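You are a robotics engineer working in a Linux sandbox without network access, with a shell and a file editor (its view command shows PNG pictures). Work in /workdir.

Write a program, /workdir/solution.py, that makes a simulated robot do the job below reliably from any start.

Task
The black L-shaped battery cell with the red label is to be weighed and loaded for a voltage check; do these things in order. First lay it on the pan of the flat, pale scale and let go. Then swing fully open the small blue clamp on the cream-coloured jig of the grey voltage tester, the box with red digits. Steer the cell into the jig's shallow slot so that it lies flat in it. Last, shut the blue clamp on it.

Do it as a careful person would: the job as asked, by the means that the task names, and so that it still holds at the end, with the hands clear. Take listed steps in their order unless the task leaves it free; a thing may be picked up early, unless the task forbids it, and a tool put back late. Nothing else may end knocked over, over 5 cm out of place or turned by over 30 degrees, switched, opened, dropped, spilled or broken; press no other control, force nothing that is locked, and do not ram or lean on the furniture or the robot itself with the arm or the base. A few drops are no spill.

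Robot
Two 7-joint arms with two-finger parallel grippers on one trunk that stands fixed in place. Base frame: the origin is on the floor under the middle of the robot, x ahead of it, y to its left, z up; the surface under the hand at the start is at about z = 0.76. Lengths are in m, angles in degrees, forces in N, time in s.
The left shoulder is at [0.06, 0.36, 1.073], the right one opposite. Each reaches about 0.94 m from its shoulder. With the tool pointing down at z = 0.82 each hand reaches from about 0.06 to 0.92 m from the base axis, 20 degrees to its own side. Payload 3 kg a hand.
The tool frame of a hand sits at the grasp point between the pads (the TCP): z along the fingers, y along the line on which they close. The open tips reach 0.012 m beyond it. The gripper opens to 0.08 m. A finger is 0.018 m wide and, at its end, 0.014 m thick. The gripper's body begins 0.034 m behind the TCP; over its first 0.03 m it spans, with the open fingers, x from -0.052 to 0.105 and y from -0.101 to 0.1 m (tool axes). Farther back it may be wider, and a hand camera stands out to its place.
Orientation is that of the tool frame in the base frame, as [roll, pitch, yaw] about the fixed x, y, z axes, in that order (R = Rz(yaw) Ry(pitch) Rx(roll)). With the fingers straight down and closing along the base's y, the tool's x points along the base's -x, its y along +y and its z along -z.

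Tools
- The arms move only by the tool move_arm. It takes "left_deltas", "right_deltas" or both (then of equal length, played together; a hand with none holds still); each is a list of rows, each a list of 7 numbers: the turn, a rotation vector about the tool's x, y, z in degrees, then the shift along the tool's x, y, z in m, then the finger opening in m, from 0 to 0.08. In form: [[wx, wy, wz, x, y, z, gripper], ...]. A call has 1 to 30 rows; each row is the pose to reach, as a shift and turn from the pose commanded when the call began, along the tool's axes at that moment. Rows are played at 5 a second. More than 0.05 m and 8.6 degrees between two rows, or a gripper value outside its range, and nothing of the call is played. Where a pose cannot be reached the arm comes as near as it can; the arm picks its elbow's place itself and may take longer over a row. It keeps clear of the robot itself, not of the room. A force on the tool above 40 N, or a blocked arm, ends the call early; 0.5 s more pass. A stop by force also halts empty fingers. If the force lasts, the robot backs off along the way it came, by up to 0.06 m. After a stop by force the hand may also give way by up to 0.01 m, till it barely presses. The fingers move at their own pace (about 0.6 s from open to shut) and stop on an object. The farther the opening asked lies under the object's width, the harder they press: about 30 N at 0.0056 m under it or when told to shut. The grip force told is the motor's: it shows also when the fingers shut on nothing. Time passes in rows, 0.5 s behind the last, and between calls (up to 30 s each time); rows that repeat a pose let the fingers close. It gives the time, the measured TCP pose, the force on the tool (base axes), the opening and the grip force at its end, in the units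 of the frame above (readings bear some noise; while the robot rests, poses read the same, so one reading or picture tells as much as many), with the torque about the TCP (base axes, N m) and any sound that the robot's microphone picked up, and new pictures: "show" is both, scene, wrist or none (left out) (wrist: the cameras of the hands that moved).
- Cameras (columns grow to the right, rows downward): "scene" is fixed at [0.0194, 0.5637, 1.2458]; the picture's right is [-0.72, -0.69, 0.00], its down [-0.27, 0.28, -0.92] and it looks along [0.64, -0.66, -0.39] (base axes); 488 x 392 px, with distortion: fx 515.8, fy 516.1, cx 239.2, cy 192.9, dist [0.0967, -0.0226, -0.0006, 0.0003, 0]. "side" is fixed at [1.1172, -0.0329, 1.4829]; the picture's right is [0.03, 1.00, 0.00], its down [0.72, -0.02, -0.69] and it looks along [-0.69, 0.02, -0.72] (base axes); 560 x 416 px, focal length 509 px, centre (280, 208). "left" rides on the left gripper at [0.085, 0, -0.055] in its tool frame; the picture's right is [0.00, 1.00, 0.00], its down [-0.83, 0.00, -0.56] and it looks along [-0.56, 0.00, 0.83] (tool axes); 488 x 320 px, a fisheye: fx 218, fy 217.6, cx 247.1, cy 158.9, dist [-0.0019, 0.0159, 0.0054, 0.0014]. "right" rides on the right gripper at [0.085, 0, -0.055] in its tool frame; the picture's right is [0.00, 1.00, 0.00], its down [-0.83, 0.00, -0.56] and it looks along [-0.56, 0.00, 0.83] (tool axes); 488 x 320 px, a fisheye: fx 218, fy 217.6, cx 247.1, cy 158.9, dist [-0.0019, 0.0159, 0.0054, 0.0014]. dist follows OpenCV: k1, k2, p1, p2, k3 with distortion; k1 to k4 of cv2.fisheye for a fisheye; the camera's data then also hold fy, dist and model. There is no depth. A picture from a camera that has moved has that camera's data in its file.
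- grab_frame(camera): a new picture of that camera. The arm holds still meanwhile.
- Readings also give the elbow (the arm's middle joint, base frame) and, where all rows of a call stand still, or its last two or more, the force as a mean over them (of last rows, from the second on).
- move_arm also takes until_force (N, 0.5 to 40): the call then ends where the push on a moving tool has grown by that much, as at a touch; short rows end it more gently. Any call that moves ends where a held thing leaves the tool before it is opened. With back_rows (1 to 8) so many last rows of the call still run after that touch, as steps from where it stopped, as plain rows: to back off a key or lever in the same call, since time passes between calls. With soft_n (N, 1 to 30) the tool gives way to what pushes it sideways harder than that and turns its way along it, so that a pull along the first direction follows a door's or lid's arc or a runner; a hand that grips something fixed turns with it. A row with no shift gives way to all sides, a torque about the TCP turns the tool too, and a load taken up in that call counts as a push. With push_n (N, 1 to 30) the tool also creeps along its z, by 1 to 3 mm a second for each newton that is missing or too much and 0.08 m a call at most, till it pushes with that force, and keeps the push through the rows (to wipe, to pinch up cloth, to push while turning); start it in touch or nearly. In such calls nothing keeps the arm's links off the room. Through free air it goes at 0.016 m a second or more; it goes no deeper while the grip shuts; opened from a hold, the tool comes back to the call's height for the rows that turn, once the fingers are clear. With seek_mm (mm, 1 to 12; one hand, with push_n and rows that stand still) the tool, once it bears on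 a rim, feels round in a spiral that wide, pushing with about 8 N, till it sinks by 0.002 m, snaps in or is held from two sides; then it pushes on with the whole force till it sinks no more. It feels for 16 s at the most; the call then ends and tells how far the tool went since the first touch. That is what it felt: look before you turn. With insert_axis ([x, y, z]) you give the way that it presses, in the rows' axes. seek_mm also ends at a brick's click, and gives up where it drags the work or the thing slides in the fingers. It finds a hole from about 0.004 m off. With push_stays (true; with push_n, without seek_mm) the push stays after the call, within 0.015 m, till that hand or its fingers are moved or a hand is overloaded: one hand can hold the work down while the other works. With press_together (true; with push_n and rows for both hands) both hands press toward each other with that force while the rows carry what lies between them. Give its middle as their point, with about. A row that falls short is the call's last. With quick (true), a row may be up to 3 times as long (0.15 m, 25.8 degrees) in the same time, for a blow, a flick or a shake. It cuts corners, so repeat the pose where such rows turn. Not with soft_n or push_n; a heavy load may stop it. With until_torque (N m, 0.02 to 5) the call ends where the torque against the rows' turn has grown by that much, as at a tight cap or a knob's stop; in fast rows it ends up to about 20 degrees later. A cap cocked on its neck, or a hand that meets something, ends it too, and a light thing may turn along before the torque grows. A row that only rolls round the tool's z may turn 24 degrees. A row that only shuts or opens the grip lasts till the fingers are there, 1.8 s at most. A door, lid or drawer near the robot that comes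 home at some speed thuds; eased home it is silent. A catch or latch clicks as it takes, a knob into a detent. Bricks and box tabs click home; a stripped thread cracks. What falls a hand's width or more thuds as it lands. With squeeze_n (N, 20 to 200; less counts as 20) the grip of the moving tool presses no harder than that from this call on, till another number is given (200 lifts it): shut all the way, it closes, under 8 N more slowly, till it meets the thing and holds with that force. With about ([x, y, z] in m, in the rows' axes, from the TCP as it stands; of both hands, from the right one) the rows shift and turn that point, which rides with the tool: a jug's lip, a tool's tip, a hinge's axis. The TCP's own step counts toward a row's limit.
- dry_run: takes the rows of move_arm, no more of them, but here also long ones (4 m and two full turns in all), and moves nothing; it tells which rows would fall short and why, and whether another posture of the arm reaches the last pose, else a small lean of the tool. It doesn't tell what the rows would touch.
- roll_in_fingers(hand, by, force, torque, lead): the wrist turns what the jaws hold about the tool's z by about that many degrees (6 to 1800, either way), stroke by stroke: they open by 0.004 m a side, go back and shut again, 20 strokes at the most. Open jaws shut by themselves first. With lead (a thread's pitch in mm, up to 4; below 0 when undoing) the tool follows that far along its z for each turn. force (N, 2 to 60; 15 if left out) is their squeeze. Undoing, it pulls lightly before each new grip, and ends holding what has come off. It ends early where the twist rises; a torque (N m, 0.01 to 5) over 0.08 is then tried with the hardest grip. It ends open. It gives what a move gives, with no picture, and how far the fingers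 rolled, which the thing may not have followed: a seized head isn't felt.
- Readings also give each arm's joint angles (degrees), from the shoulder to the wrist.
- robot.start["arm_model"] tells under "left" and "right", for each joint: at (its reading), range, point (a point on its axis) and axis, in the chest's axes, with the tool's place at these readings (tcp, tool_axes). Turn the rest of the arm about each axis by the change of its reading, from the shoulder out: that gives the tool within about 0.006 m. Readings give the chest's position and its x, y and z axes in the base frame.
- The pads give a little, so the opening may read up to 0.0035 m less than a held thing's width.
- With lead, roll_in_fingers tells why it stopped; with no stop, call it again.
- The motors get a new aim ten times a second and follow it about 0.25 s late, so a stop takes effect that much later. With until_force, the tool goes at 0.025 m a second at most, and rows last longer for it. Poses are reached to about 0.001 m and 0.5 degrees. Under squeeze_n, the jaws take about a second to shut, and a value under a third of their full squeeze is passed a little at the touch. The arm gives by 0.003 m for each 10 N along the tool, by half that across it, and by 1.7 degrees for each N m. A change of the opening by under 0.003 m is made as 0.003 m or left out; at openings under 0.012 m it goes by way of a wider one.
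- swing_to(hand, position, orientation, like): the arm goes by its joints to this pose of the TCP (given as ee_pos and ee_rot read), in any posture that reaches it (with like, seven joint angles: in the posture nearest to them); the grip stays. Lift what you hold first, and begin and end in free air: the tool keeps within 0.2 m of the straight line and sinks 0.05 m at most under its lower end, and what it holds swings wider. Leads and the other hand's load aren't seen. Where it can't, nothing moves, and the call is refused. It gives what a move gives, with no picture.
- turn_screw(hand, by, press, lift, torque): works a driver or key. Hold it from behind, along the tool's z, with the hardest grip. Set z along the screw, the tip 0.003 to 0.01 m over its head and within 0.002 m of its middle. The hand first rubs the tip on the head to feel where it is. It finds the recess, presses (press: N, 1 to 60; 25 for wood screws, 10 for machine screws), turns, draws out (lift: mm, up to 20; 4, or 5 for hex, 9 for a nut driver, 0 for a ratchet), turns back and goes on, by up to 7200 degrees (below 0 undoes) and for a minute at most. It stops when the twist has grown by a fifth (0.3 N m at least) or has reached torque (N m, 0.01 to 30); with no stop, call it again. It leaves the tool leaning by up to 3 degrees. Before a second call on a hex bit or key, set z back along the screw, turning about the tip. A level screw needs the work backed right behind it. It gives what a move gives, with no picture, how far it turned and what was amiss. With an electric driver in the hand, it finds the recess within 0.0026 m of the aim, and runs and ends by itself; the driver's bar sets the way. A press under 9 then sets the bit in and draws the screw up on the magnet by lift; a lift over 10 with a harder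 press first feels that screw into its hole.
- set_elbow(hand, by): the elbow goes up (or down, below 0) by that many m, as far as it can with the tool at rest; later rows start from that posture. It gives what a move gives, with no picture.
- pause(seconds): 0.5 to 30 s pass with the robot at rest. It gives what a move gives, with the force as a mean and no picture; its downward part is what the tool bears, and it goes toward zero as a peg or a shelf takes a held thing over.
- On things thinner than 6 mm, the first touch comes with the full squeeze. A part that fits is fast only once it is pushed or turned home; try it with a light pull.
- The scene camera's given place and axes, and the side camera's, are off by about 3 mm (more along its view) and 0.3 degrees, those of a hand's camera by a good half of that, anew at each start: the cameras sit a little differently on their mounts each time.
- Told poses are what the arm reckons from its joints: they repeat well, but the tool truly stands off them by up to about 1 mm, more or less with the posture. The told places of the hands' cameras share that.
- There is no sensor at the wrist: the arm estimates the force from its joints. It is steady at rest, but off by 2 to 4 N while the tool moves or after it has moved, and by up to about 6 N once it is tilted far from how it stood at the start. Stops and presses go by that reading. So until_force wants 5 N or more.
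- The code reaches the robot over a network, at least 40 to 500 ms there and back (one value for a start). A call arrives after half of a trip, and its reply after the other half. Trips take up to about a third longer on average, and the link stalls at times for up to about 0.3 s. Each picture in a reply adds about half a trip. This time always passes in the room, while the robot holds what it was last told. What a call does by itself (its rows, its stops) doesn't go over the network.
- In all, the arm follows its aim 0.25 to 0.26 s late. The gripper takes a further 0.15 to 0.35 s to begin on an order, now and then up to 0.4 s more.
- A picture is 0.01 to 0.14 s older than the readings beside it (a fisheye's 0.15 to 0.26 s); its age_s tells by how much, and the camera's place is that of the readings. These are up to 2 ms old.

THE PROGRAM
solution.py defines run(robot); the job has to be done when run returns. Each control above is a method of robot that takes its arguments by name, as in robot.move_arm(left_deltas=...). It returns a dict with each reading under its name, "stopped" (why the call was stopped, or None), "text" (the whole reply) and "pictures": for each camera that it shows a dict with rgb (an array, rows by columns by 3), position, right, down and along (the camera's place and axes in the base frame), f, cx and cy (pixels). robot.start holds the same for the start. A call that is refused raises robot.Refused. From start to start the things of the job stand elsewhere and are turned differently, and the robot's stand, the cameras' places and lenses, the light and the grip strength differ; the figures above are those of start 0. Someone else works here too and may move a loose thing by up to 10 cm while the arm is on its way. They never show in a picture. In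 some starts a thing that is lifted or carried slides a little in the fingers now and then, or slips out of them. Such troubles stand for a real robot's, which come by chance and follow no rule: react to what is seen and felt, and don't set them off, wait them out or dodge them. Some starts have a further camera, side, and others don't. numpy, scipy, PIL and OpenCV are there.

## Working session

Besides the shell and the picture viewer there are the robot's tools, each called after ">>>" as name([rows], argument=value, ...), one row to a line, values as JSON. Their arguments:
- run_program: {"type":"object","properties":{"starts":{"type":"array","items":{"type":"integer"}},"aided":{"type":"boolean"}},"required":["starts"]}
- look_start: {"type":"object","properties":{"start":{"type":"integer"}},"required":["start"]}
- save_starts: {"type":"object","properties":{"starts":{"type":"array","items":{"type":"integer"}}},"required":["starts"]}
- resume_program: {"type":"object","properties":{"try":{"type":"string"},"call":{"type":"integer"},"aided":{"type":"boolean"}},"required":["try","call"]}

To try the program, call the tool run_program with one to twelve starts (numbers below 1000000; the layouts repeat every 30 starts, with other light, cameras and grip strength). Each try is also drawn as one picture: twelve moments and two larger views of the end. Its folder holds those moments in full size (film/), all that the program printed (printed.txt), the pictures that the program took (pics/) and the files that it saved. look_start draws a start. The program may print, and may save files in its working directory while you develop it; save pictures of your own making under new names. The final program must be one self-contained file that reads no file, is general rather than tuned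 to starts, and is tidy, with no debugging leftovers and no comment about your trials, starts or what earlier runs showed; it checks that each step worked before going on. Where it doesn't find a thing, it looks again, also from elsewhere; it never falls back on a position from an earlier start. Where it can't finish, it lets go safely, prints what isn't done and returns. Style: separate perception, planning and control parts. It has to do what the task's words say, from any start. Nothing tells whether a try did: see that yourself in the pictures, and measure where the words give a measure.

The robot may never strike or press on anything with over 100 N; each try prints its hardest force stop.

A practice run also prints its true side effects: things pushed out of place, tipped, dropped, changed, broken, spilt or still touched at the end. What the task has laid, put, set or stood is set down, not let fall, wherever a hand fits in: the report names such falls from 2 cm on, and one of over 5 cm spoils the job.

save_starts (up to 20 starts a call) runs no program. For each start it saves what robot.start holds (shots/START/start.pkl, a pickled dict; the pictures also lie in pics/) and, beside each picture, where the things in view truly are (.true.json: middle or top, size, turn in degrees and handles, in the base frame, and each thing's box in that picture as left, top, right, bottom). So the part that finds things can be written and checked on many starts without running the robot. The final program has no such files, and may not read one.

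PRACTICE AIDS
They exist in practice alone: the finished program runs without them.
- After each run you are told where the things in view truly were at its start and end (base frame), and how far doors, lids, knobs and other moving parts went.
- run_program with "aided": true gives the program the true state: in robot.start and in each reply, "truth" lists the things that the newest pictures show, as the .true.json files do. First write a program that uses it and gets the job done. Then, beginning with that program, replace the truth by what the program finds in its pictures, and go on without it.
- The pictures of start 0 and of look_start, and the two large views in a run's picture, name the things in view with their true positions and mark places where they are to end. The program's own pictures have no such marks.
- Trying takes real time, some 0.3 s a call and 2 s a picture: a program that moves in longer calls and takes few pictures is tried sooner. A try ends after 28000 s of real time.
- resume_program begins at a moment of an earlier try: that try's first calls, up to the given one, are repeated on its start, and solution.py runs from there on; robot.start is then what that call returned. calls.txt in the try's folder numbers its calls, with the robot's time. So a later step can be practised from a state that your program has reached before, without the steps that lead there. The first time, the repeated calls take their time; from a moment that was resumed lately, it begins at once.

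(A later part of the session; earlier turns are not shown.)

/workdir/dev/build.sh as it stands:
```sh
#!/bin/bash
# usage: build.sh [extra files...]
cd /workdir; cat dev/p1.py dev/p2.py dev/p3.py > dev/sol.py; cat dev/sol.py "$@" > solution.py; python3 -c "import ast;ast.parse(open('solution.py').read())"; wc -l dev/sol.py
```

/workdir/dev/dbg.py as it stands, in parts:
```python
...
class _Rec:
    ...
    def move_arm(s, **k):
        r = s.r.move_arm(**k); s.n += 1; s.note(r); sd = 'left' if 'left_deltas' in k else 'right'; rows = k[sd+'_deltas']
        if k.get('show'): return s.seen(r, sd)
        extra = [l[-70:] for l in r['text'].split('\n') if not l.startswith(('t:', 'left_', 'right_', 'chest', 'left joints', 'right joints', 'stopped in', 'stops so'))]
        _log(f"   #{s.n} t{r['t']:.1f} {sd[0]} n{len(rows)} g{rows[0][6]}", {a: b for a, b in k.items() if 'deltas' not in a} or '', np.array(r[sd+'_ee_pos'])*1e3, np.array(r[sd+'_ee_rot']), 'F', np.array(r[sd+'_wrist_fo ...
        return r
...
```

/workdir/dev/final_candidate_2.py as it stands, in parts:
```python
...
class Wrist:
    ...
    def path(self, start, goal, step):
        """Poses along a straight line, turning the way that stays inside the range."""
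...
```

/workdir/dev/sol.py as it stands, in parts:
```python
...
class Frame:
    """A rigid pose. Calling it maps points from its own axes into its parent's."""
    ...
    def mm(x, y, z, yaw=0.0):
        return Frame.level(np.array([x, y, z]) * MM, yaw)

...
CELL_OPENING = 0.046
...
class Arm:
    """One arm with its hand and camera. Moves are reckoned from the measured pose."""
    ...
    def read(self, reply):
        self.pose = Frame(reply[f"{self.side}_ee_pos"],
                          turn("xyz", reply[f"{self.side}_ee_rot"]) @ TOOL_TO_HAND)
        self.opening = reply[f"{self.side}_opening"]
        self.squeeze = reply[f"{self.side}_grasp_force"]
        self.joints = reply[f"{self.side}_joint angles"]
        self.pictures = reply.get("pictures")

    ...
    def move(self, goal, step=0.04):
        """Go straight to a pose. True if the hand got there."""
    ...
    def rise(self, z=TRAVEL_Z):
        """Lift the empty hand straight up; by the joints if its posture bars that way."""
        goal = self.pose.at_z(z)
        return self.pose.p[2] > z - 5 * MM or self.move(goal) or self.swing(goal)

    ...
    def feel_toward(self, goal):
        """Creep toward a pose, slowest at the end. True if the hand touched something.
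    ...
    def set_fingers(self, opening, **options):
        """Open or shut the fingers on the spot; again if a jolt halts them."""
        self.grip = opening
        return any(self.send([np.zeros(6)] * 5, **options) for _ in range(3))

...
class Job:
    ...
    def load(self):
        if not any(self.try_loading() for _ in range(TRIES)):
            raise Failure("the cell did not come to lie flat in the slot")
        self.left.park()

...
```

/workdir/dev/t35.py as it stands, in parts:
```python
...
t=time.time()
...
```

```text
truly, at the start (base frame, m): red-flagged battery cell middle [0.409, -0.094, 0.762], turned -7.0 degrees; small steel-top scale pan top [0.718, 0.275, 0.778], turned -90.0 degrees; blue tester clamp middle [0.698, -0.111, 0.796], turned to -0.0 degrees (shut 0.0, open 62.0); tester jig top [0.65, -0.08, 0.778], turned -90.0 degrees; gauge zero key middle [0.62, 0.1, 0.921], slid to -0.0 (shut 0.0, open 0.002); orange gauge lifter middle [0.638, 0.125, 0.828], slid to -0.0 (shut 0.0, open 0.02); thickness gauge middle [0.675, 0.1, 0.855], turned -90.0 degrees; small steel-top scale tare button middle [0.614, 0.22, 0.779], slid to -0.0 (shut 0.0, open 0.002); battery cell middle [0.524, -0.473, 0.862], turned -89.0 degrees; small steel-top scale middle [0.7, 0.275, 0.769], turned -90.0 degrees; cell tabs middle [0.444, -0.061, 0.762], turned to -0.0 degrees (shut 0.0, open 20.0); cell tabs middle [0.562, -0.503, 0.863], turned to 17.4 degrees (shut 0.0, open 20.0); battery cell middle [0.425, -0.475, 0.862], turned -88.0 degrees; cell tabs middle [0.463, -0.505, 0.863], turned to 17.4 degrees (shut 0.0, open 20.0); cell tray middle [0.426, -0.537, 0.861], turned -89.0 degrees; cell tabs middle [0.364, -0.507, 0.863], turned to 17.4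 degrees (shut 0.0, open 20.0)
truly, at the end (base frame, m): red-flagged battery cell middle [0.65, -0.08, 0.78], turned -90.0 degrees; small steel-top scale pan top [0.718, 0.275, 0.778], turned -90.0 degrees; blue tester clamp middle [0.698, -0.111, 0.796], turned to 0.8 degrees (shut 0.0, open 62.0); tester jig top [0.65, -0.08, 0.778], turned -90.0 degrees; cell tabs middle [0.367, -0.631, 0.863], turned to 12.7 degrees (shut 0.0, open 20.0); battery cell middle [0.329, -0.601, 0.862], turned -89.0 degrees; cell tabs middle [0.364, -0.507, 0.863], turned to 17.4 degrees (shut 0.0, open 20.0); cell tray middle [0.426, -0.537, 0.861], turned -89.0 degrees; cell tray middle [0.426, -0.537, 0.852], turned -89.0 degrees; battery cell middle [0.326, -0.478, 0.862], turned -89.0 degrees; cell tray middle [0.426, -0.537, 0.842], turned -89.0 degrees; battery cell middle [0.425, -0.475, 0.862], turned -88.0 degrees; cell tabs middle [0.463, -0.505, 0.863], turned to 17.4 degrees (shut 0.0, open 20.0); battery cell middle [0.527, -0.597, 0.862], turned -89.0 degrees; cell tray middle [0.426, -0.537, 0.833], turned -89.0 degrees; cell tray middle [0.426, -0.537, 0.823], turned -89.0 degrees
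truly, parts that move: blue tester clamp turns from 0 (shut) to 62 (open) degrees: -0 at the start, -0 to 62 on the way, 0.8 at the end; gauge zero key slides from 0 (shut) to 2 (open) mm: -0 at the start, -0 to -0 on the way, -0 at the end; orange gauge lifter slides from 0 (shut) to 20 (open) mm: -0 at the start, -0 to -0 on the way, -0 at the end; small steel-top scale tare button slides from 0 (shut) to 2 (open) mm: -0 at the start, -0 to -0 on the way, -0 at the end; cell tabs turns from 0 (shut) to 20 (open) degrees: -0 at the start, -0 to -0 on the way, -0 at the end; cell tabs turns from 0 (shut) to 20 (open) degrees: 17.4 at the start, 17.4 to 17.4 on the way, 17.4 at the end; cell tabs turns from 0 (shut) to 20 (open) degrees: 17.4 at the start, 17.4 to 17.4 on the way, 17.4 at the end; cell tabs turns from 0 (shut) to 20 (open) degrees: 17.4 at the start, 17.4 to 17.4 on the way, 17.4 at the end
Done: find the cell, the scale and the jig
Done: lay the cell on the scale
Done: open the clamp
Done: lay the cell in the slot
Done: shut the clamp on the cell

start 131: the program ran to its end; ended at 204 s after 104 calls; force stops 0; side effects: none; picture: runs/030_start131/film.png
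truly, at the start (base frame, m): red-flagged battery cell middle [0.435, 0.275, 0.762], turned 69.0 degrees; small steel-top scale pan top [0.718, 0.225, 0.778], turned -90.0 degrees; blue tester clamp middle [0.698, -0.161, 0.796], turned to -0.0 degrees (shut 0.0, open 62.0); tester jig top [0.65, -0.13, 0.778], turned -90.0 degrees; gauge zero key middle [0.62, 0.05, 0.921], slid to -0.0 (shut 0.0, open 0.002); orange gauge lifter middle [0.638, 0.075, 0.828], slid to -0.0 (shut 0.0, open 0.02); small steel-top scale tare button middle [0.614, 0.17, 0.779], slid to -0.0 (shut 0.0, open 0.002); small steel-top scale middle [0.7, 0.225, 0.769], turned -90.0 degrees; tester power switch middle [0.737, -0.078, 0.801], turned to 22.0 degrees (shut -22.0, open 22.0); thickness gauge middle [0.675, 0.05, 0.855], turned -90.0 degrees; battery cell middle [0.524, -0.523, 0.862], turned -89.0 degrees; cell tabs middle [0.411, 0.317, 0.762], turned to -0.0 degrees (shut 0.0, open 20.0); cell tabs middle [0.562, -0.553, 0.863], turned to 17.4 degrees (shut 0.0, open 20.0); battery cell middle [0.425, -0.525, 0.862], turned -88.0 degrees; cell tabs middle [0.463, -0.555, 0.863], turned to 17.4 degrees (shut 0.0, open 20.0); red air valve middle [0.944, -0.18, 0.953], turned to 0.0 degrees (shut 0.0, open 90.0)
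truly, at the end (base frame, m): red-flagged battery cell middle [0.65, -0.13, 0.78], turned -90.0 degrees; small steel-top scale pan top [0.718, 0.225, 0.778], turned -90.0 degrees; blue tester clamp middle [0.698, -0.161, 0.796], turned to 0.8 degrees (shut 0.0, open 62.0); tester jig top [0.65, -0.13, 0.778], turned -90.0 degrees; battery cell middle [0.329, -0.651, 0.862], turned -89.0 degrees; cell tabs middle [0.364, -0.557, 0.863], turned to 17.4 degrees (shut 0.0, open 20.0); cell tabs middle [0.367, -0.681, 0.863], turned to 12.7 degrees (shut 0.0, open 20.0); cell tray middle [0.426, -0.587, 0.861], turned -89.0 degrees; battery cell middle [0.326, -0.528, 0.862], turned -89.0 degrees; cell tray middle [0.426, -0.587, 0.852], turned -89.0 degrees; battery cell middle [0.425, -0.525, 0.862], turned -88.0 degrees; cell tabs middle [0.463, -0.555, 0.863], turned to 17.4 degrees (shut 0.0, open 20.0); cell tray middle [0.426, -0.587, 0.842], turned -89.0 degrees; cell tray middle [0.426, -0.587, 0.833], turned -89.0 degrees; cell tray middle [0.426, -0.587, 0.823], turned -89.0 degrees; battery cell middle [0.527, -0.647, 0.862], turned -89.0 degrees
truly, parts that move: blue tester clamp turns from 0 (shut) to 62 (open) degrees: -0 at the start, -0 to 62 on the way, 0.8 at the end; gauge zero key slides from 0 (shut) to 2 (open) mm: -0 at the start, -0 to -0 on the way, -0 at the end; orange gauge lifter slides from 0 (shut) to 20 (open) mm: -0 at the start, -0 to -0 on the way, -0 at the end; small steel-top scale tare button slides from 0 (shut) to 2 (open) mm: -0 at the start, -0 to -0 on the way, -0 at the end; tester power switch turns from -22 (shut) to 22 (open) degrees: 22 at the start, 22 to 22 on the way, 22 at the end; cell tabs turns from 0 (shut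) to 20 (open) degrees: -0 at the start, -0 to -0 on the way, -0 at the end; cell tabs turns from 0 (shut) to 20 (open) degrees: 17.4 at the start, 17.4 to 17.4 on the way, 17.4 at the end; cell tabs turns from 0 (shut) to 20 (open) degrees: 17.4 at the start, 17.4 to 17.4 on the way, 17.4 at the end
Done: find the cell, the scale and the jig
Done: lay the cell on the scale
Done: open the clamp
Done: lay the cell in the slot
Done: shut the clamp on the cell

start 239: the program ran to its end; ended at 291 s after 134 calls; force stops 0; side effects: none; picture: runs/030_start239/film.png
truly, at the start (base frame, m): red-flagged battery cell middle [0.321, 0.251, 0.762], turned -155.0 degrees; small steel-top scale pan top [0.668, 0.275, 0.778], turned -90.0 degrees; blue tester clamp middle [0.648, -0.111, 0.796], turned to -0.0 degrees (shut 0.0, open 62.0); tester jig top [0.6, -0.08, 0.778], turned -90.0 degrees; gauge zero key middle [0.57, 0.1, 0.921], slid to -0.0 (shut 0.0, open 0.002); orange gauge lifter middle [0.588, 0.125, 0.828], slid to -0.0 (shut 0.0, open 0.02); small steel-top scale middle [0.65, 0.275, 0.769], turned -90.0 degrees; small steel-top scale tare button middle [0.564, 0.22, 0.779], slid to -0.0 (shut 0.0, open 0.002); battery cell middle [0.474, -0.473, 0.862], turned -89.0 degrees; cell tabs middle [0.512, -0.503, 0.863], turned to 17.4 degrees (shut 0.0, open 20.0); thickness gauge middle [0.625, 0.1, 0.855], turned -90.0 degrees; cell tabs middle [0.413, -0.505, 0.863], turned to 17.4 degrees (shut 0.0, open 20.0); battery cell middle [0.616, -0.465, 0.767], turned -88.0 degrees; battery cell middle [0.375, -0.475, 0.862], turned -88.0 degrees; tester power switch middle [0.687, -0.028, 0.801], turned to 22.0 degrees (shut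 -22.0, open 22.0); cell tabs middle [0.654, -0.494, 0.767], turned to -0.0 degrees (shut 0.0, open 20.0)
truly, at the end (base frame, m): red-flagged battery cell middle [0.6, -0.079, 0.78], turned -90.0 degrees; small steel-top scale pan top [0.668, 0.275, 0.778], turned -90.0 degrees; blue tester clamp middle [0.648, -0.111, 0.796], turned to 0.8 degrees (shut 0.0, open 62.0); tester jig top [0.6, -0.08, 0.778], turned -90.0 degrees; cell tabs middle [0.317, -0.631, 0.863], turned to 12.7 degrees (shut 0.0, open 20.0); battery cell middle [0.279, -0.601, 0.862], turned -89.0 degrees; cell tray middle [0.376, -0.537, 0.861], turned -89.0 degrees; cell tray middle [0.376, -0.537, 0.852], turned -89.0 degrees; battery cell middle [0.477, -0.597, 0.862], turned -89.0 degrees; cell tabs middle [0.314, -0.507, 0.863], turned to 17.4 degrees (shut 0.0, open 20.0); cell tabs middle [0.413, -0.505, 0.863], turned to 17.4 degrees (shut 0.0, open 20.0); cell tray middle [0.376, -0.537, 0.842], turned -89.0 degrees; battery cell middle [0.375, -0.475, 0.862], turned -88.0 degrees; cell tray middle [0.376, -0.537, 0.833], turned -89.0 degrees; cell tabs middle [0.515, -0.627, 0.863], turned to 16.5 degrees (shut 0.0, open 20.0); battery cell middle [0.276, -0.478, 0.862], turned -89.0 degrees
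truly, parts that move: blue tester clamp turns from 0 (shut) to 62 (open) degrees: -0 at the start, -0 to 62 on the way, 0.8 at the end; gauge zero key slides from 0 (shut) to 2 (open) mm: -0 at the start, -0 to -0 on the way, -0 at the end; orange gauge lifter slides from 0 (shut) to 20 (open) mm: -0 at the start, -0 to -0 on the way, -0 at the end; small steel-top scale tare button slides from 0 (shut) to 2 (open) mm: -0 at the start, -0 to -0 on the way, -0 at the end; cell tabs turns from 0 (shut) to 20 (open) degrees: 17.4 at the start, 17.4 to 17.4 on the way, 17.4 at the end; cell tabs turns from 0 (shut) to 20 (open) degrees: 17.4 at the start, 17.4 to 17.4 on the way, 17.4 at the end; tester power switch turns from -22 (shut) to 22 (open) degrees: 22 at the start, 22 to 22 on the way, 22 at the end; cell tabs turns from 0 (shut) to 20 (open) degrees: -0 at the start, -0 to -0 on the way, -0 at the end
Done: find the cell, the scale and the jig
Done: lay the cell on the scale
Done: open the clamp
Done: lay the cell in the slot
Done: shut the clamp on the cell
```

View /workdir/runs/030_start129/film.png

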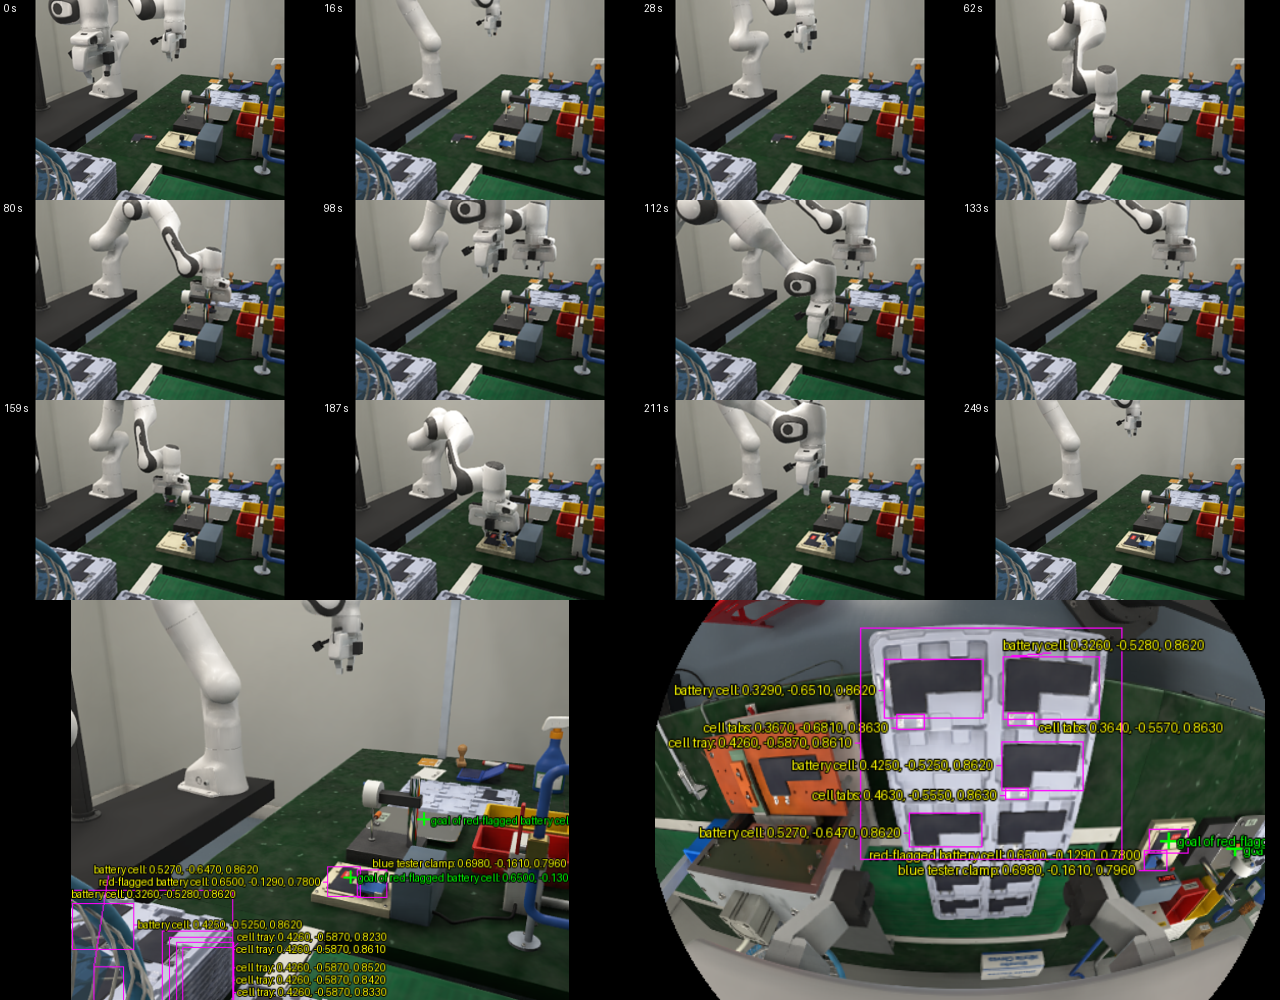

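```bash
cd /workdir; cat runs/030_start129/calls.txt | tr '\n' ';'; echo; for f in runs/030_start129/pics/*.json; do echo -n "$(basename $f) "; python3 -c "
import json,sys; j=json.load(open('$f')); print(j['position'],j['right'],j['along'])"; done
```

```text
1 3.8 s move_arm;2 5.8 s swing_to;3 7.4 s move_arm;4 8.3 s move_arm;5 10.3 s move_arm;6 11.3 s move_arm;7 14.6 s move_arm;8 16.4 s swing_to;9 17.6 s move_arm;10 20.9 s move_arm;11 23.2 s swing_to;12 24.3 s move_arm;13 25.3 s move_arm;14 27.3 s move_arm;15 28.3 s move_arm;16 49.2 s move_arm;17 50.4 s move_arm;18 52.1 s move_arm;19 53.0 s move_arm;20 55.1 s move_arm;21 56.0 s move_arm;22 58.0 s move_arm;23 62.4 s move_arm;24 63.5 s move_arm;25 65.7 s move_arm;26 67.2 s move_arm;27 68.2 s move_arm;28 73.1 s move_arm;29 74.6 s move_arm;30 76.2 s move_arm;31 77.7 s move_arm;32 79.9 s move_arm;33 80.9 s move_arm;34 85.7 s move_arm;35 87.8 s move_arm;36 89.4 s move_arm;37 90.5 s move_arm;38 92.9 s move_arm;39 96.7 s move_arm;40 98.0 s move_arm;41 100.2 s swing_to;42 102.2 s move_arm;43 103.1 s move_arm;44 104.8 s move_arm;45 106.0 s move_arm;46 109.9 s move_arm;47 112.1 s move_arm;48 115.2 s move_arm;49 118.2 s move_arm;50 119.5 s move_arm;51 120.7 s move_arm;52 122.3 s move_arm;53 123.9 s move_arm;54 125.7 s move_arm;55 126.7 s move_arm;56 128.9 s move_arm;57 132.6 s move_arm;58 133.8 s move_arm;59 135.8 s swing_to;60 136.9 s move_arm;61 138.7 s move_arm;62 139.6 s move_arm;63 141.6 s move_arm;64 142.6 s move_arm;65 144.4 s move_arm;66 148.7 s move_arm;67 149.8 s move_arm;68 151.3 s move_arm;69 153.5 s move_arm;70 154.7 s move_arm;71 155.7 s move_arm;72 159.1 s move_arm;73 160.7 s move_arm;74 162.2 s move_arm;75 163.9 s move_arm;76 165.4 s move_arm;77 167.2 s move_arm;78 168.1 s move_arm;79 170.3 s move_arm;80 173.0 s move_arm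;81 173.9 s move_arm;82 176.4 s move_arm;83 177.4 s move_arm;84 179.9 s move_arm;85 180.9 s move_arm;86 183.4 s move_arm;87 184.4 s move_arm;88 186.9 s move_arm;89 187.8 s move_arm;90 192.0 s move_arm;91 194.2 s move_arm;92 195.9 s move_arm;93 196.8 s move_arm;94 198.7 s move_arm;95 203.7 s move_arm;96 205.8 s swing_to;97 207.0 s move_arm;98 210.8 s move_arm;99 212.2 s move_arm;100 214.3 s swing_to;101 216.2 s move_arm;102 217.2 s move_arm;103 219.2 s move_arm;104 220.4 s move_arm;105 224.5 s move_arm;106 226.7 s move_arm;107 229.8 s move_arm;108 232.4 s move_arm;109 233.9 s move_arm;110 235.1 s move_arm;111 236.8 s move_arm;112 238.2 s move_arm;113 239.9 s move_arm;114 240.9 s move_arm;115 243.1 s move_arm;116 247.0 s move_arm;117 249.0 s swing_to;
000_left.json [0.4694, 0.0985, 1.1146] [0.0018, 1.0, -0.0013] [0.5622, -0.002, -0.827]
000_right.json [0.351, -0.2964, 1.1136] [0.0022, 1.0, -0.0012] [0.5617, -0.0023, -0.8273]
000_scene.json [0.9529, -1.0174, 1.2843] [0.9206, 0.3904, 0.0] [-0.3672, 0.8659, -0.3397]
000_side.json [1.141, -0.0585, 1.4542] [0.1025, 0.9947, 0.0] [-0.7146, 0.0737, -0.6956]
005_right.json [0.388, -0.1995, 1.1604] [0.0026, 1.0, -0.0013] [0.246, -0.0019, -0.9693]
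007_right.json [0.3922, -0.1999, 1.1305] [0.0024, 1.0, 0.0033] [0.6031, 0.0012, -0.7977]
017_left.json [0.388, 0.2, 1.1606] [-0.002, 1.0, -0.0045] [0.2436, -0.0039, -0.9699]
019_left.json [0.3914, 0.1995, 1.1294] [0.005, 1.0, -0.0022] [0.6023, -0.0049, -0.7983]
025_left.json [0.6043, -0.1053, 0.9069] [0.1744, -0.9847, 0.0031] [-0.55, -0.1001, -0.8291]
028_left.json [0.6054, -0.1043, 0.8525] [0.1803, -0.9836, -0.0004] [-0.5528, -0.101, -0.8271]
035_left.json [0.6046, -0.1036, 0.8577] [0.1805, -0.9836, 0.0011] [-0.5595, -0.1036, -0.8224]
044_left.json [0.7012, 0.3195, 0.8571] [1.0, 0.0001, 0.0001] [0.0001, -0.5708, -0.821]
049_left.json [0.7038, 0.3196, 0.9139] [1.0, 0.0002, -0.0002] [-0.0001, -0.5703, -0.8215]
057_right.json [0.5511, -0.1528, 0.9345] [0.0015, 1.0, -0.0037] [0.5637, -0.0039, -0.8259]
073_right.json [0.5549, -0.1502, 0.9325] [0.0031, 1.0, -0.0005] [0.5634, -0.0022, -0.8262]
081_left.json [0.7048, 0.3188, 0.9246] [1.0, -0.0105, -0.0049] [-0.01, -0.5628, -0.8265]
084_left.json [0.7042, 0.32, 0.8701] [1.0, -0.0104, -0.0048] [-0.0098, -0.563, -0.8263]
092_left.json [0.704, 0.32, 0.8567] [1.0, -0.0029, -0.002] [-0.0033, -0.5661, -0.8244]
100_left.json [0.6363, -0.0343, 0.8578] [1.0, 0.0007, -0.0015] [-0.0008, -0.5685, -0.8226]
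102_left.json [0.6363, -0.0343, 0.8578] [1.0, 0.0007, -0.0015] [-0.0008, -0.5685, -0.8227]
104_left.json [0.6369, -0.0352, 0.851] [1.0, 0.0005, -0.0015] [-0.0009, -0.5686, -0.8226]
106_left.json [0.6367, -0.0347, 0.8515] [1.0, 0.0008, -0.0015] [-0.0008, -0.5686, -0.8226]
109_left.json [0.6374, -0.0354, 0.8505] [1.0, -0.008, -0.0015] [-0.0059, -0.5686, -0.8226]
111_left.json [0.6352, -0.035, 0.8513] [1.0, 0.0006, 0.0064] [0.0056, -0.5656, -0.8246]
114_left.json [0.6371, -0.0355, 0.8509] [1.0, 0.0007, -0.0016] [-0.0008, -0.5684, -0.8228]
118_left.json [0.6362, -0.0347, 0.9139] [1.0, 0.0002, 0.0082] [0.0068, -0.5701, -0.8216]
129_right.json [0.5545, -0.1508, 0.9323] [0.0039, 1.0, -0.0034] [0.5647, -0.0049, -0.8252]
143_right.json [0.5529, -0.1508, 0.9316] [0.0049, 1.0, -0.0039] [0.5629, -0.006, -0.8265]
```

>>> save_starts(starts=[125])

```text
shots/125: start.pkl, pics/000_scene.true.json, pics/000_right.true.json, pics/000_left.true.json, pics/000_side.true.json
```

```bash
cd /workdir; python3 - <<'E'
import json,glob
for f in glob.glob('shots/125/pics/*.true.json'):
    j=json.load(open(f)); L=j if isinstance(j,list) else j.get('things',j)
    print(f.split('/')[-1],[ (t.get('centre') or t.get('middle'), {k:v for k,v in t.items() if k in('turned_to','at','angle','q','joint')}) for t in L if t['name']=='cell tabs'][:6])
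print([t for t in L if t['name']=='cell tabs'][:1])
E
cat > solution.py <<'E'
def run(robot):
    print(robot.start["text"])
    r = robot.move_arm(left_deltas=[[0, 0, 0, 0, 0, 0, 0.0]] * 5, squeeze_n=25, show="wrist")
    print(r["text"])
E
```

```text
000_side.true.json []
000_scene.true.json []
000_right.true.json []
000_left.true.json []
[]
```

>>> resume_program(try="030_start129", call=68)

```text
start 129: the program ran to its end; ended at 154 s after 1 calls; force stops 1, the hardest at 40 N; side effects: cell spare is still touched; picture: runs/032_start129/film.png
truly, at the start (base frame, m): red-flagged battery cell middle [0.516, -0.132, 0.762], turned -169.0 degrees; small steel-top scale pan top [0.718, 0.225, 0.778], turned -90.0 degrees; blue tester clamp middle [0.698, -0.161, 0.796], turned to -0.0 degrees (shut 0.0, open 62.0); tester jig top [0.65, -0.13, 0.778], turned -90.0 degrees; gauge zero key middle [0.62, 0.05, 0.921], slid to -0.0 (shut 0.0, open 0.002); orange gauge lifter middle [0.638, 0.075, 0.828], slid to -0.0 (shut 0.0, open 0.02); thickness gauge middle [0.675, 0.05, 0.855], turned -90.0 degrees; small steel-top scale tare button middle [0.614, 0.17, 0.779], slid to -0.0 (shut 0.0, open 0.002); battery cell middle [0.425, -0.525, 0.862], turned -88.0 degrees; battery cell middle [0.524, -0.523, 0.862], turned -89.0 degrees; cell tabs middle [0.463, -0.555, 0.863], turned to 17.4 degrees (shut 0.0, open 20.0); cell tabs middle [0.493, -0.175, 0.762], turned to -0.0 degrees (shut 0.0, open 20.0); battery cell middle [0.326, -0.528, 0.862], turned -89.0 degrees; cell tabs middle [0.364, -0.557, 0.863], turned to 17.4 degrees (shut 0.0, open 20.0); cell tabs middle [0.562, -0.553, 0.863], turned to 17.4 degrees (shut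 0.0, open 20.0); small steel-top scale middle [0.7, 0.225, 0.769], turned -90.0 degrees
truly, at the end (base frame, m): red-flagged battery cell middle [0.718, 0.226, 0.78], turned -90.0 degrees; small steel-top scale pan top [0.718, 0.225, 0.778], turned -90.0 degrees; blue tester clamp middle [0.714, -0.161, 0.816], turned to 61.9 degrees (shut 0.0, open 62.0); tester jig top [0.65, -0.13, 0.778], turned -90.0 degrees; small steel-top scale middle [0.7, 0.225, 0.769], turned -90.0 degrees; cell tabs middle [0.755, 0.195, 0.78], turned to -0.3 degrees (shut 0.0, open 20.0); small steel-top scale tare button middle [0.614, 0.17, 0.779], slid to -0.0 (shut 0.0, open 0.002); orange gauge lifter middle [0.638, 0.075, 0.828], slid to -0.0 (shut 0.0, open 0.02); thickness gauge middle [0.675, 0.05, 0.855], turned -90.0 degrees; battery cell middle [0.329, -0.651, 0.862], turned -89.0 degrees; cell tabs middle [0.364, -0.557, 0.863], turned to 17.4 degrees (shut 0.0, open 20.0); cell tabs middle [0.367, -0.681, 0.863], turned to 12.7 degrees (shut 0.0, open 20.0); recheck bin middle [0.95, 0.25, 0.79], turned -90.0 degrees; cell tray middle [0.755, 0.475, 0.766], turned -90.0 degrees; cell tray middle [0.426, -0.587, 0.861], turned -89.0 degrees; battery cell middle [0.326, -0.528, 0.862], turned -89.0 degrees
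truly, parts that move: blue tester clamp turns from 0 (shut) to 62 (open) degrees: -0 at the start, -0 to 62 on the way, 61.9 at the end; gauge zero key slides from 0 (shut) to 2 (open) mm: -0 at the start, -0 to -0 on the way, -0 at the end; orange gauge lifter slides from 0 (shut) to 20 (open) mm: -0 at the start, -0 to -0 on the way, -0 at the end; small steel-top scale tare button slides from 0 (shut) to 2 (open) mm: -0 at the start, -0 to -0 on the way, -0 at the end; cell tabs turns from 0 (shut) to 20 (open) degrees: 17.4 at the start, 17.4 to 17.4 on the way, 17.4 at the end; cell tabs turns from 0 (shut) to 20 (open) degrees: -0 at the start, -0 to -0 on the way, -0 at the end; cell tabs turns from 0 (shut) to 20 (open) degrees: 17.4 at the start, 17.4 to 17.4 on the way, 17.4 at the end; cell tabs turns from 0 (shut) to 20 (open) degrees: 17.4 at the start, 17.4 to 17.4 on the way, 17.4 at the end
t: 151.3
left_ee_pos: [0.705, 0.2348, 0.791]
left_ee_rot: [-179.9, 0.2, 89.9]
left_wrist_force: [0.2, -0.1, 1.5]
left_mean force: [-0.47, -0.36, 2.01]
left_wrist_torque: [0.02, -0.09, -0.16]
left_opening: 0.0359
left_grasp_force: 1.4
left_joint angles: [17.8, 42.0, -7.3, 101.0, 8.4, 37.6, -84.4]
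left_elbow: [0.3218, 0.287, 1.2529]
right_ee_pos: [0.3603, -0.6201, 1.0999]
right_ee_rot: [-179.9, -0.3, -180.0]
right_wrist_force: [-0.2, 0.6, -0.2]
right_mean force: [-0.15, 0.55, -0.27]
right_wrist_torque: [-0.14, 0.09, -0.01]
right_opening: 0.0798
right_grasp_force: 0.1
right_joint angles: [-43.0, -27.7, 2.0, 142.2, 0.7, 65.7, -41.5]
right_elbow: [0.0081, -0.3071, 1.3913]
left joints allow a turn about the tool's z of: [160.0, -230.0]
chest position: [-0.0002, -0.0002, 1.0729]
chest axes: [[1.0, 0.0, 0.0001], [0.0, 1.0, 0.0], [-0.0001, 0.0, 1.0]]
stops so far: 1, the hardest at 40 N
stopped in row 1 (left hand): the force on the tool passed its limit at 40 N (the readings are from after the stop); the commanded pose is now the measured one
t: 153.5
left_ee_pos: [0.7049, 0.235, 0.7905]
left_ee_rot: [-180.0, 0.2, 89.9]
left_wrist_force: [-0.2, 0.1, 0.8]
left_mean force: [-0.02, 0.02, 0.88]
left_wrist_torque: [0.01, -0.18, -0.08]
left_opening: 0.0351
left_grasp_force: 22.1
left_joint angles: [17.8, 42.0, -7.3, 101.1, 8.4, 37.4, -84.4]
left_elbow: [0.3218, 0.287, 1.2529]
right_ee_pos: [0.3604, -0.62, 1.0999]
right_ee_rot: [-179.9, -0.3, -180.0]
right_wrist_force: [-0.1, 0.6, -0.2]
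right_mean force: [-0.13, 0.54, -0.23]
right_wrist_torque: [-0.15, 0.11, -0.03]
right_opening: 0.0798
right_grasp_force: 0.0
right_joint angles: [-43.0, -27.7, 2.0, 142.2, 0.7, 65.7, -41.5]
right_elbow: [0.0081, -0.3071, 1.3913]
left joints allow a turn about the tool's z of: [160.0, -230.0]
chest position: [-0.0001, -0.0002, 1.0729]
chest axes: [[1.0, 0.0, 0.0], [0.0, 1.0, 0.0], [0.0, 0.0, 1.0]]
stops so far: 1, the hardest at 40 N
```

```bash
cd /workdir; python3 -c "
import json
j=json.load(open('shots/125/pics/000_left.true.json')); print(type(j), [ (t['name']) for t in (j if isinstance(j,list) else j.get('things'))])"
grep -h 'cell tabs' -o shots/125/pics/*.true.json | wc -l
cat > dev/jolt.py <<'E'


def run(robot):
    rng = np.random.default_rng(0)
    arm = Arm(robot, "left"); home = arm.pose; stops = Counter(); n = Counter()
    for i in range(240):
        lift = (0.3, 0.3, 0.9)[i % 3]
        arm.set_fingers(CELL_OPENING)
        dy, yaw = rng.uniform(-1.5, 1.5), rng.uniform(-1, 1)
        arm.move(home @ Frame.mm(0, dy, 6, yaw))
        arm.feel_toward(home @ Frame.mm(0, dy, -5, yaw))
        arm.move(arm.pose @ Frame.mm(0, 0, lift))
        z = arm.pose.p[2]
        arm.grip = 0.0
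        r = robot.move_arm(left_deltas=[[0, 0, 0, 0, 0, 0, 0.0]] * 5, squeeze_n=25); arm.read(r)
        n[lift] += 1
        if r["stopped"]:
            stops[lift] += 1
            print(i, lift, round(dy, 2), round(yaw, 2), round(z, 4), arm.opening, r["stopped"][:80])
        elif arm.opening < 0.03:
            print("lost", i); break
    print(n, stops)
    arm.set_fingers(CELL_OPENING); arm.rise()
E
dev/build.sh dev/jolt.py
```

```text
<class 'dict'> ['red-flagged battery cell', 'small steel-top scale pan', 'blue tester clamp', 'tester jig', 'gauge zero key', 'orange gauge lifter', 'small steel-top scale', 'thickness gauge', 'small steel-top scale tare button', 'red air valve', 'recheck bin', 'tester power switch', 'reject bin', 'battery cell', 'line breaker', 'battery cell']
0
1193 dev/sol.py
```

>>> resume_program(try="030_start129", call=67)

```text
start 129: the program ran to its end; ended at 2212 s after 1103 calls; force stops 1, the hardest at 40 N; side effects: none; picture: runs/033_start129/film.png
truly, at the start (base frame, m): red-flagged battery cell middle [0.516, -0.132, 0.762], turned -169.0 degrees; small steel-top scale pan top [0.718, 0.225, 0.778], turned -90.0 degrees; blue tester clamp middle [0.698, -0.161, 0.796], turned to -0.0 degrees (shut 0.0, open 62.0); tester jig top [0.65, -0.13, 0.778], turned -90.0 degrees; gauge zero key middle [0.62, 0.05, 0.921], slid to -0.0 (shut 0.0, open 0.002); orange gauge lifter middle [0.638, 0.075, 0.828], slid to -0.0 (shut 0.0, open 0.02); thickness gauge middle [0.675, 0.05, 0.855], turned -90.0 degrees; small steel-top scale tare button middle [0.614, 0.17, 0.779], slid to -0.0 (shut 0.0, open 0.002); battery cell middle [0.425, -0.525, 0.862], turned -88.0 degrees; battery cell middle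 [0.524, -0.523, 0.862], turned -89.0 degrees; cell tabs middle [0.463, -0.555, 0.863], turned to 17.4 degrees (shut 0.0, open 20.0); cell tabs middle [0.493, -0.175, 0.762], turned to -0.0 degrees (shut 0.0, open 20.0); battery cell middle [0.326, -0.528, 0.862], turned -89.0 degrees; cell tabs middle [0.364, -0.557, 0.863], turned to 17.4 degrees (shut 0.0, open 20.0); cell tabs middle [0.562, -0.553, 0.863], turned to 17.4 degrees (shut 0.0, open 20.0); small steel-top scale middle [0.7, 0.225, 0.769], turned -90.0 degrees
truly, at the end (base frame, m): red-flagged battery cell middle [0.719, 0.174, 0.78], turned -82.0 degrees; small steel-top scale pan top [0.718, 0.225, 0.778], turned -90.0 degrees; blue tester clamp middle [0.714, -0.161, 0.816], turned to 61.9 degrees (shut 0.0, open 62.0); tester jig top [0.65, -0.13, 0.778], turned -90.0 degrees; gauge zero key middle [0.62, 0.05, 0.921], slid to -0.0 (shut 0.0, open 0.002); small steel-top scale middle [0.7, 0.225, 0.769], turned -90.0 degrees; cell tabs middle [0.76, 0.148, 0.779], turned to -1.5 degrees (shut 0.0, open 20.0); battery cell middle [0.329, -0.651, 0.862], turned -89.0 degrees; orange gauge lifter middle [0.638, 0.075, 0.828], slid to -0.0 (shut 0.0, open 0.02); cell tabs middle [0.364, -0.557, 0.863], turned to 17.4 degrees (shut 0.0, open 20.0); cell tabs middle [0.367, -0.681, 0.863], turned to 12.7 degrees (shut 0.0, open 20.0); small steel-top scale tare button middle [0.614, 0.17, 0.779], slid to -0.0 (shut 0.0, open 0.002); cell tray middle [0.426, -0.587, 0.861], turned -89.0 degrees; battery cell middle [0.326, -0.528, 0.862], turned -89.0 degrees; cell tray middle [0.426, -0.587, 0.852], turned -89.0 degrees; battery cell middle [0.425, -0.525, 0.862], turned -88.0 degrees
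truly, parts that move: blue tester clamp turns from 0 (shut) to 62 (open) degrees: -0 at the start, -0 to 62 on the way, 61.9 at the end; gauge zero key slides from 0 (shut) to 2 (open) mm: -0 at the start, -0 to -0 on the way, -0 at the end; orange gauge lifter slides from 0 (shut) to 20 (open) mm: -0 at the start, -0 to -0 on the way, -0 at the end; small steel-top scale tare button slides from 0 (shut) to 2 (open) mm: -0 at the start, -0 to -0 on the way, -0 at the end; cell tabs turns from 0 (shut) to 20 (open) degrees: 17.4 at the start, 17.4 to 17.4 on the way, 17.4 at the end; cell tabs turns from 0 (shut) to 20 (open) degrees: -0 at the start, -0 to -0 on the way, -0 at the end; cell tabs turns from 0 (shut) to 20 (open) degrees: 17.4 at the start, 17.4 to 17.4 on the way, 17.4 at the end; cell tabs turns from 0 (shut) to 20 (open) degrees: 17.4 at the start, 17.4 to 17.4 on the way, 17.4 at the end
48 0.3 -1.05 0.95 0.7903 0.0351 stopped in row 1 (left hand): the force on the tool passed its limit at 40 N (th
lost 219
Counter({0.3: 147, 0.9: 73}) Counter({0.3: 1})
```

```bash
cd /workdir; dev/build.sh; md5sum solution.py dev/final_candidate_2.py runs/030_start121/solution.py
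python3 - <<'E'
import json,glob,os,cv2,numpy as np
for d in sorted(glob.glob('runs/030_*')):
    s=[]
    for f in sorted(glob.glob(d+'/pics/*.json')):
        b=os.path.basename(f)
        if b.startswith('000'): continue
        p=json.load(open(f))['position']; z=p[2]
        tag='REFIND' if 1.03<z<1.08 else 'S' if z>1.1 else '%d'%round(z*1000)
        s.append(b[4].upper()+tag if b[4]=='r' else tag)
    print(d[5:],' '.join(s))
d='runs/030_start125/pics/'
L=sorted(glob.glob(d+'*_left.png')); R=sorted(glob.glob(d+'*_right.png'))
print([os.path.basename(x) for x in L],[os.path.basename(x) for x in R])
ims=[cv2.imread(x) for x in (L[3],L[-1],R[-2],R[-1])]
ims=[cv2.resize(i,None,fx=1.5,fy=1.5,interpolation=cv2.INTER_CUBIC) for i in ims]
cv2.imwrite('dev/m125.png',np.vstack([np.hstack(ims[:2]),np.hstack(ims[2:])]))
E
```

```text
1193 dev/sol.py
7872f9a3e86fc816aca06ff3675f67ac  solution.py
7872f9a3e86fc816aca06ff3675f67ac  dev/final_candidate_2.py
7872f9a3e86fc816aca06ff3675f67ac  runs/030_start121/solution.py
030_start121 RS RS S S 907 853 858 858 914 R931 R933 924 870 858 858 858 851 850 915 R933 R932
030_start122 RS RS S S 907 852 859 859 915 R932 R932 925 870 858 858 858 851 851 914 R932 R932
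030_start123 RS RS S S 906 852 REFIND 906 853 859 858 906 853 859 858 917 R935 R933 925 872 859 859 859 852 852 915 R934 R934
030_start124 RS RS S S 907 852 859 860 906 852 859 858 867 907 852 858 860 911 R934 R933 925 871 859 857 857 850 912 R933 R934
030_start125 RS RS S S 907 852 859 858 907 852 859 858 914 R934 R933 924 871 858 859 859 851 914 R932 R933
030_start126 RS RS S S 906 853 858 859 914 R934 R933 924 871 857 857 857 852 914 R933 R934
030_start127 RS RS S S 907 851 858 REFIND 907 852 858 857 865 906 852 858 859 914 R934 R933 924 871 858 REFIND 925 871 858 858 858 851 914 R932 R933
030_start128 RS RS S S 907 852 858 858 914 R935 R933 924 871 924 870 858 858 858 851 850 914 R932 R933
030_start129 RS RS S S 907 852 858 857 914 R934 R932 925 870 857 858 858 851 852 850 851 851 914 R932 R932
030_start130 RS RS S S 906 852 858 REFIND 906 853 858 858 914 R932 R932 924 870 858 858 858 852 850 914 R932 R932
030_start131 RS RS S S 907 852 858 859 914 R935 R932 924 871 858 859 859 852 915 R932 R932
030_start239 RS RS S S R906 R852 R858 R858 906 852 858 859 914 R932 R933 925 870 859 857 857 851 914 R932 R933
['000_left.png', '015_left.png', '017_left.png', '022_left.png', '024_left.png', '032_left.png', '035_left.png', '048_left.png', '050_left.png', '057_left.png', '064_left.png', '069_left.png', '097_left.png', '100_left.png', '107_left.png', '115_left.png', '116_left.png', '118_left.png', '123_left.png'] ['000_right.png', '005_right.png', '007_right.png', '077_right.png', '091_right.png', '134_right.png', '147_right.png']
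```

View /workdir/dev/m125.png

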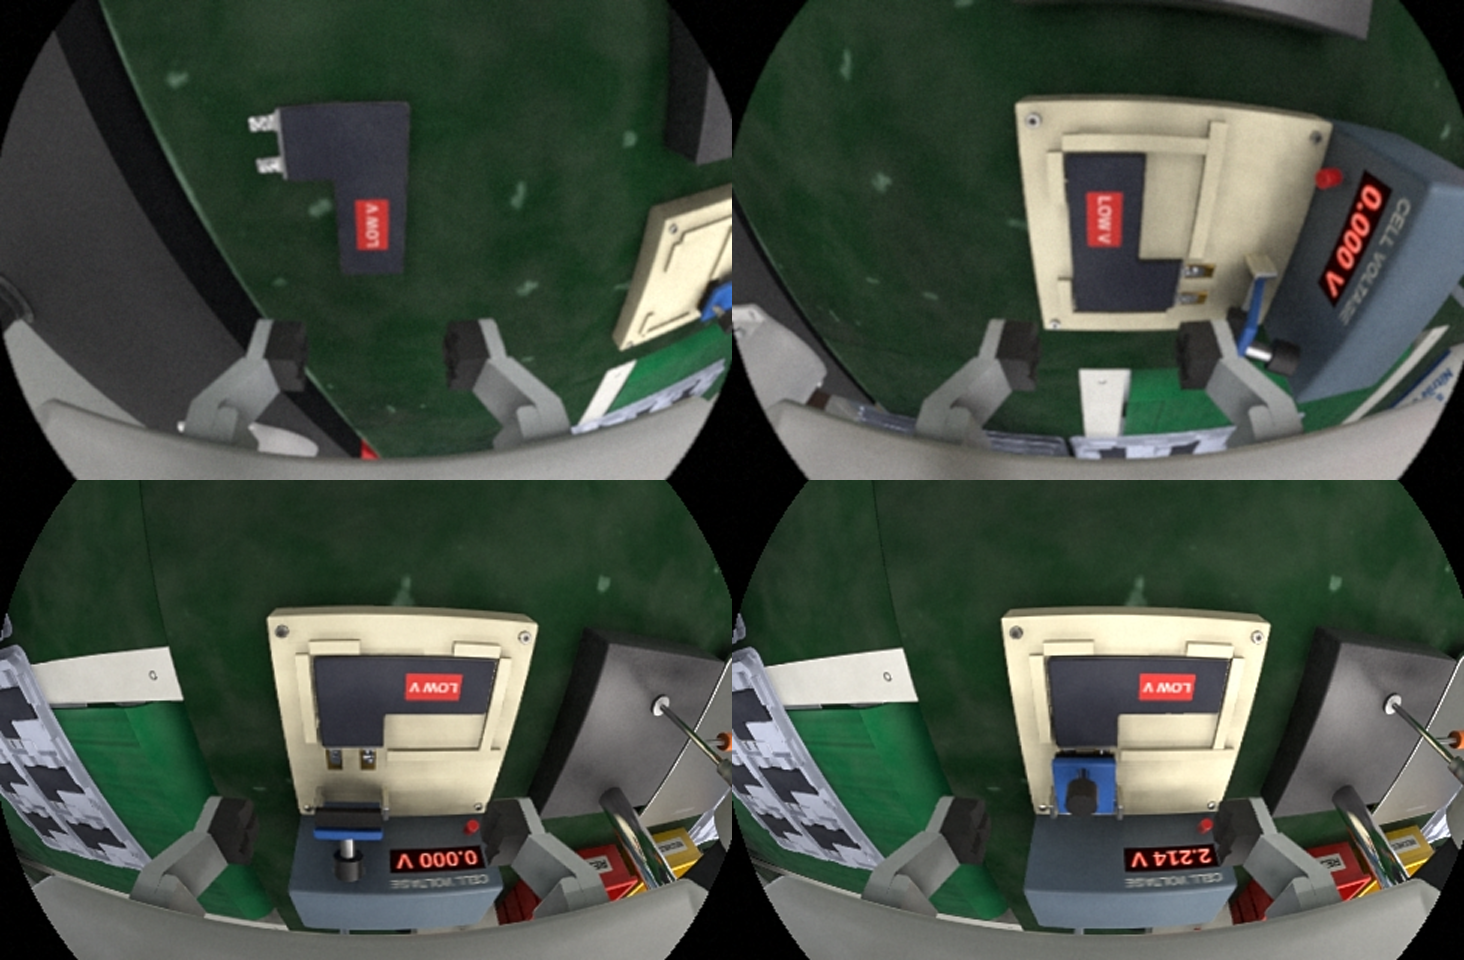

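```bash
cd /workdir; python3 - <<'E'
import json,glob,os,cv2,numpy as np
ends=[];re=[]
for d in sorted(glob.glob('runs/030_*')):
    i=cv2.imread(sorted(glob.glob(d+'/pics/*_right.png'))[-1])[40:310,100:420].copy(); cv2.putText(i,d[14:],(5,22),0,.7,(0,255,255),2); ends.append(i)
    L=sorted(glob.glob(d+'/pics/*_left.json'))[1:]
    for k,f in enumerate(L):
        z=json.load(open(f))['position'][2]
        if 1.03<z<1.08 or 0.863<z<0.868:
            row=[]
            for g in (L[k-1],f):
                i=cv2.imread(g[:-4]+'png')[:, 60:428].copy(); cv2.putText(i,d[14:]+' '+os.path.basename(g)[:3],(5,22),0,.7,(0,255,255),2); row.append(i)
            re.append(np.hstack(row))
cv2.imwrite('dev/ends.png',np.vstack([np.hstack(ends[k:k+4]) for k in (0,4,8)]))
while len(re)%2: re.append(re[0]*0)
cv2.imwrite('dev/refinds.png',np.vstack([np.hstack(re[k:k+2]) for k in range(0,len(re),2)]))
E
```

```text
(no output)
```

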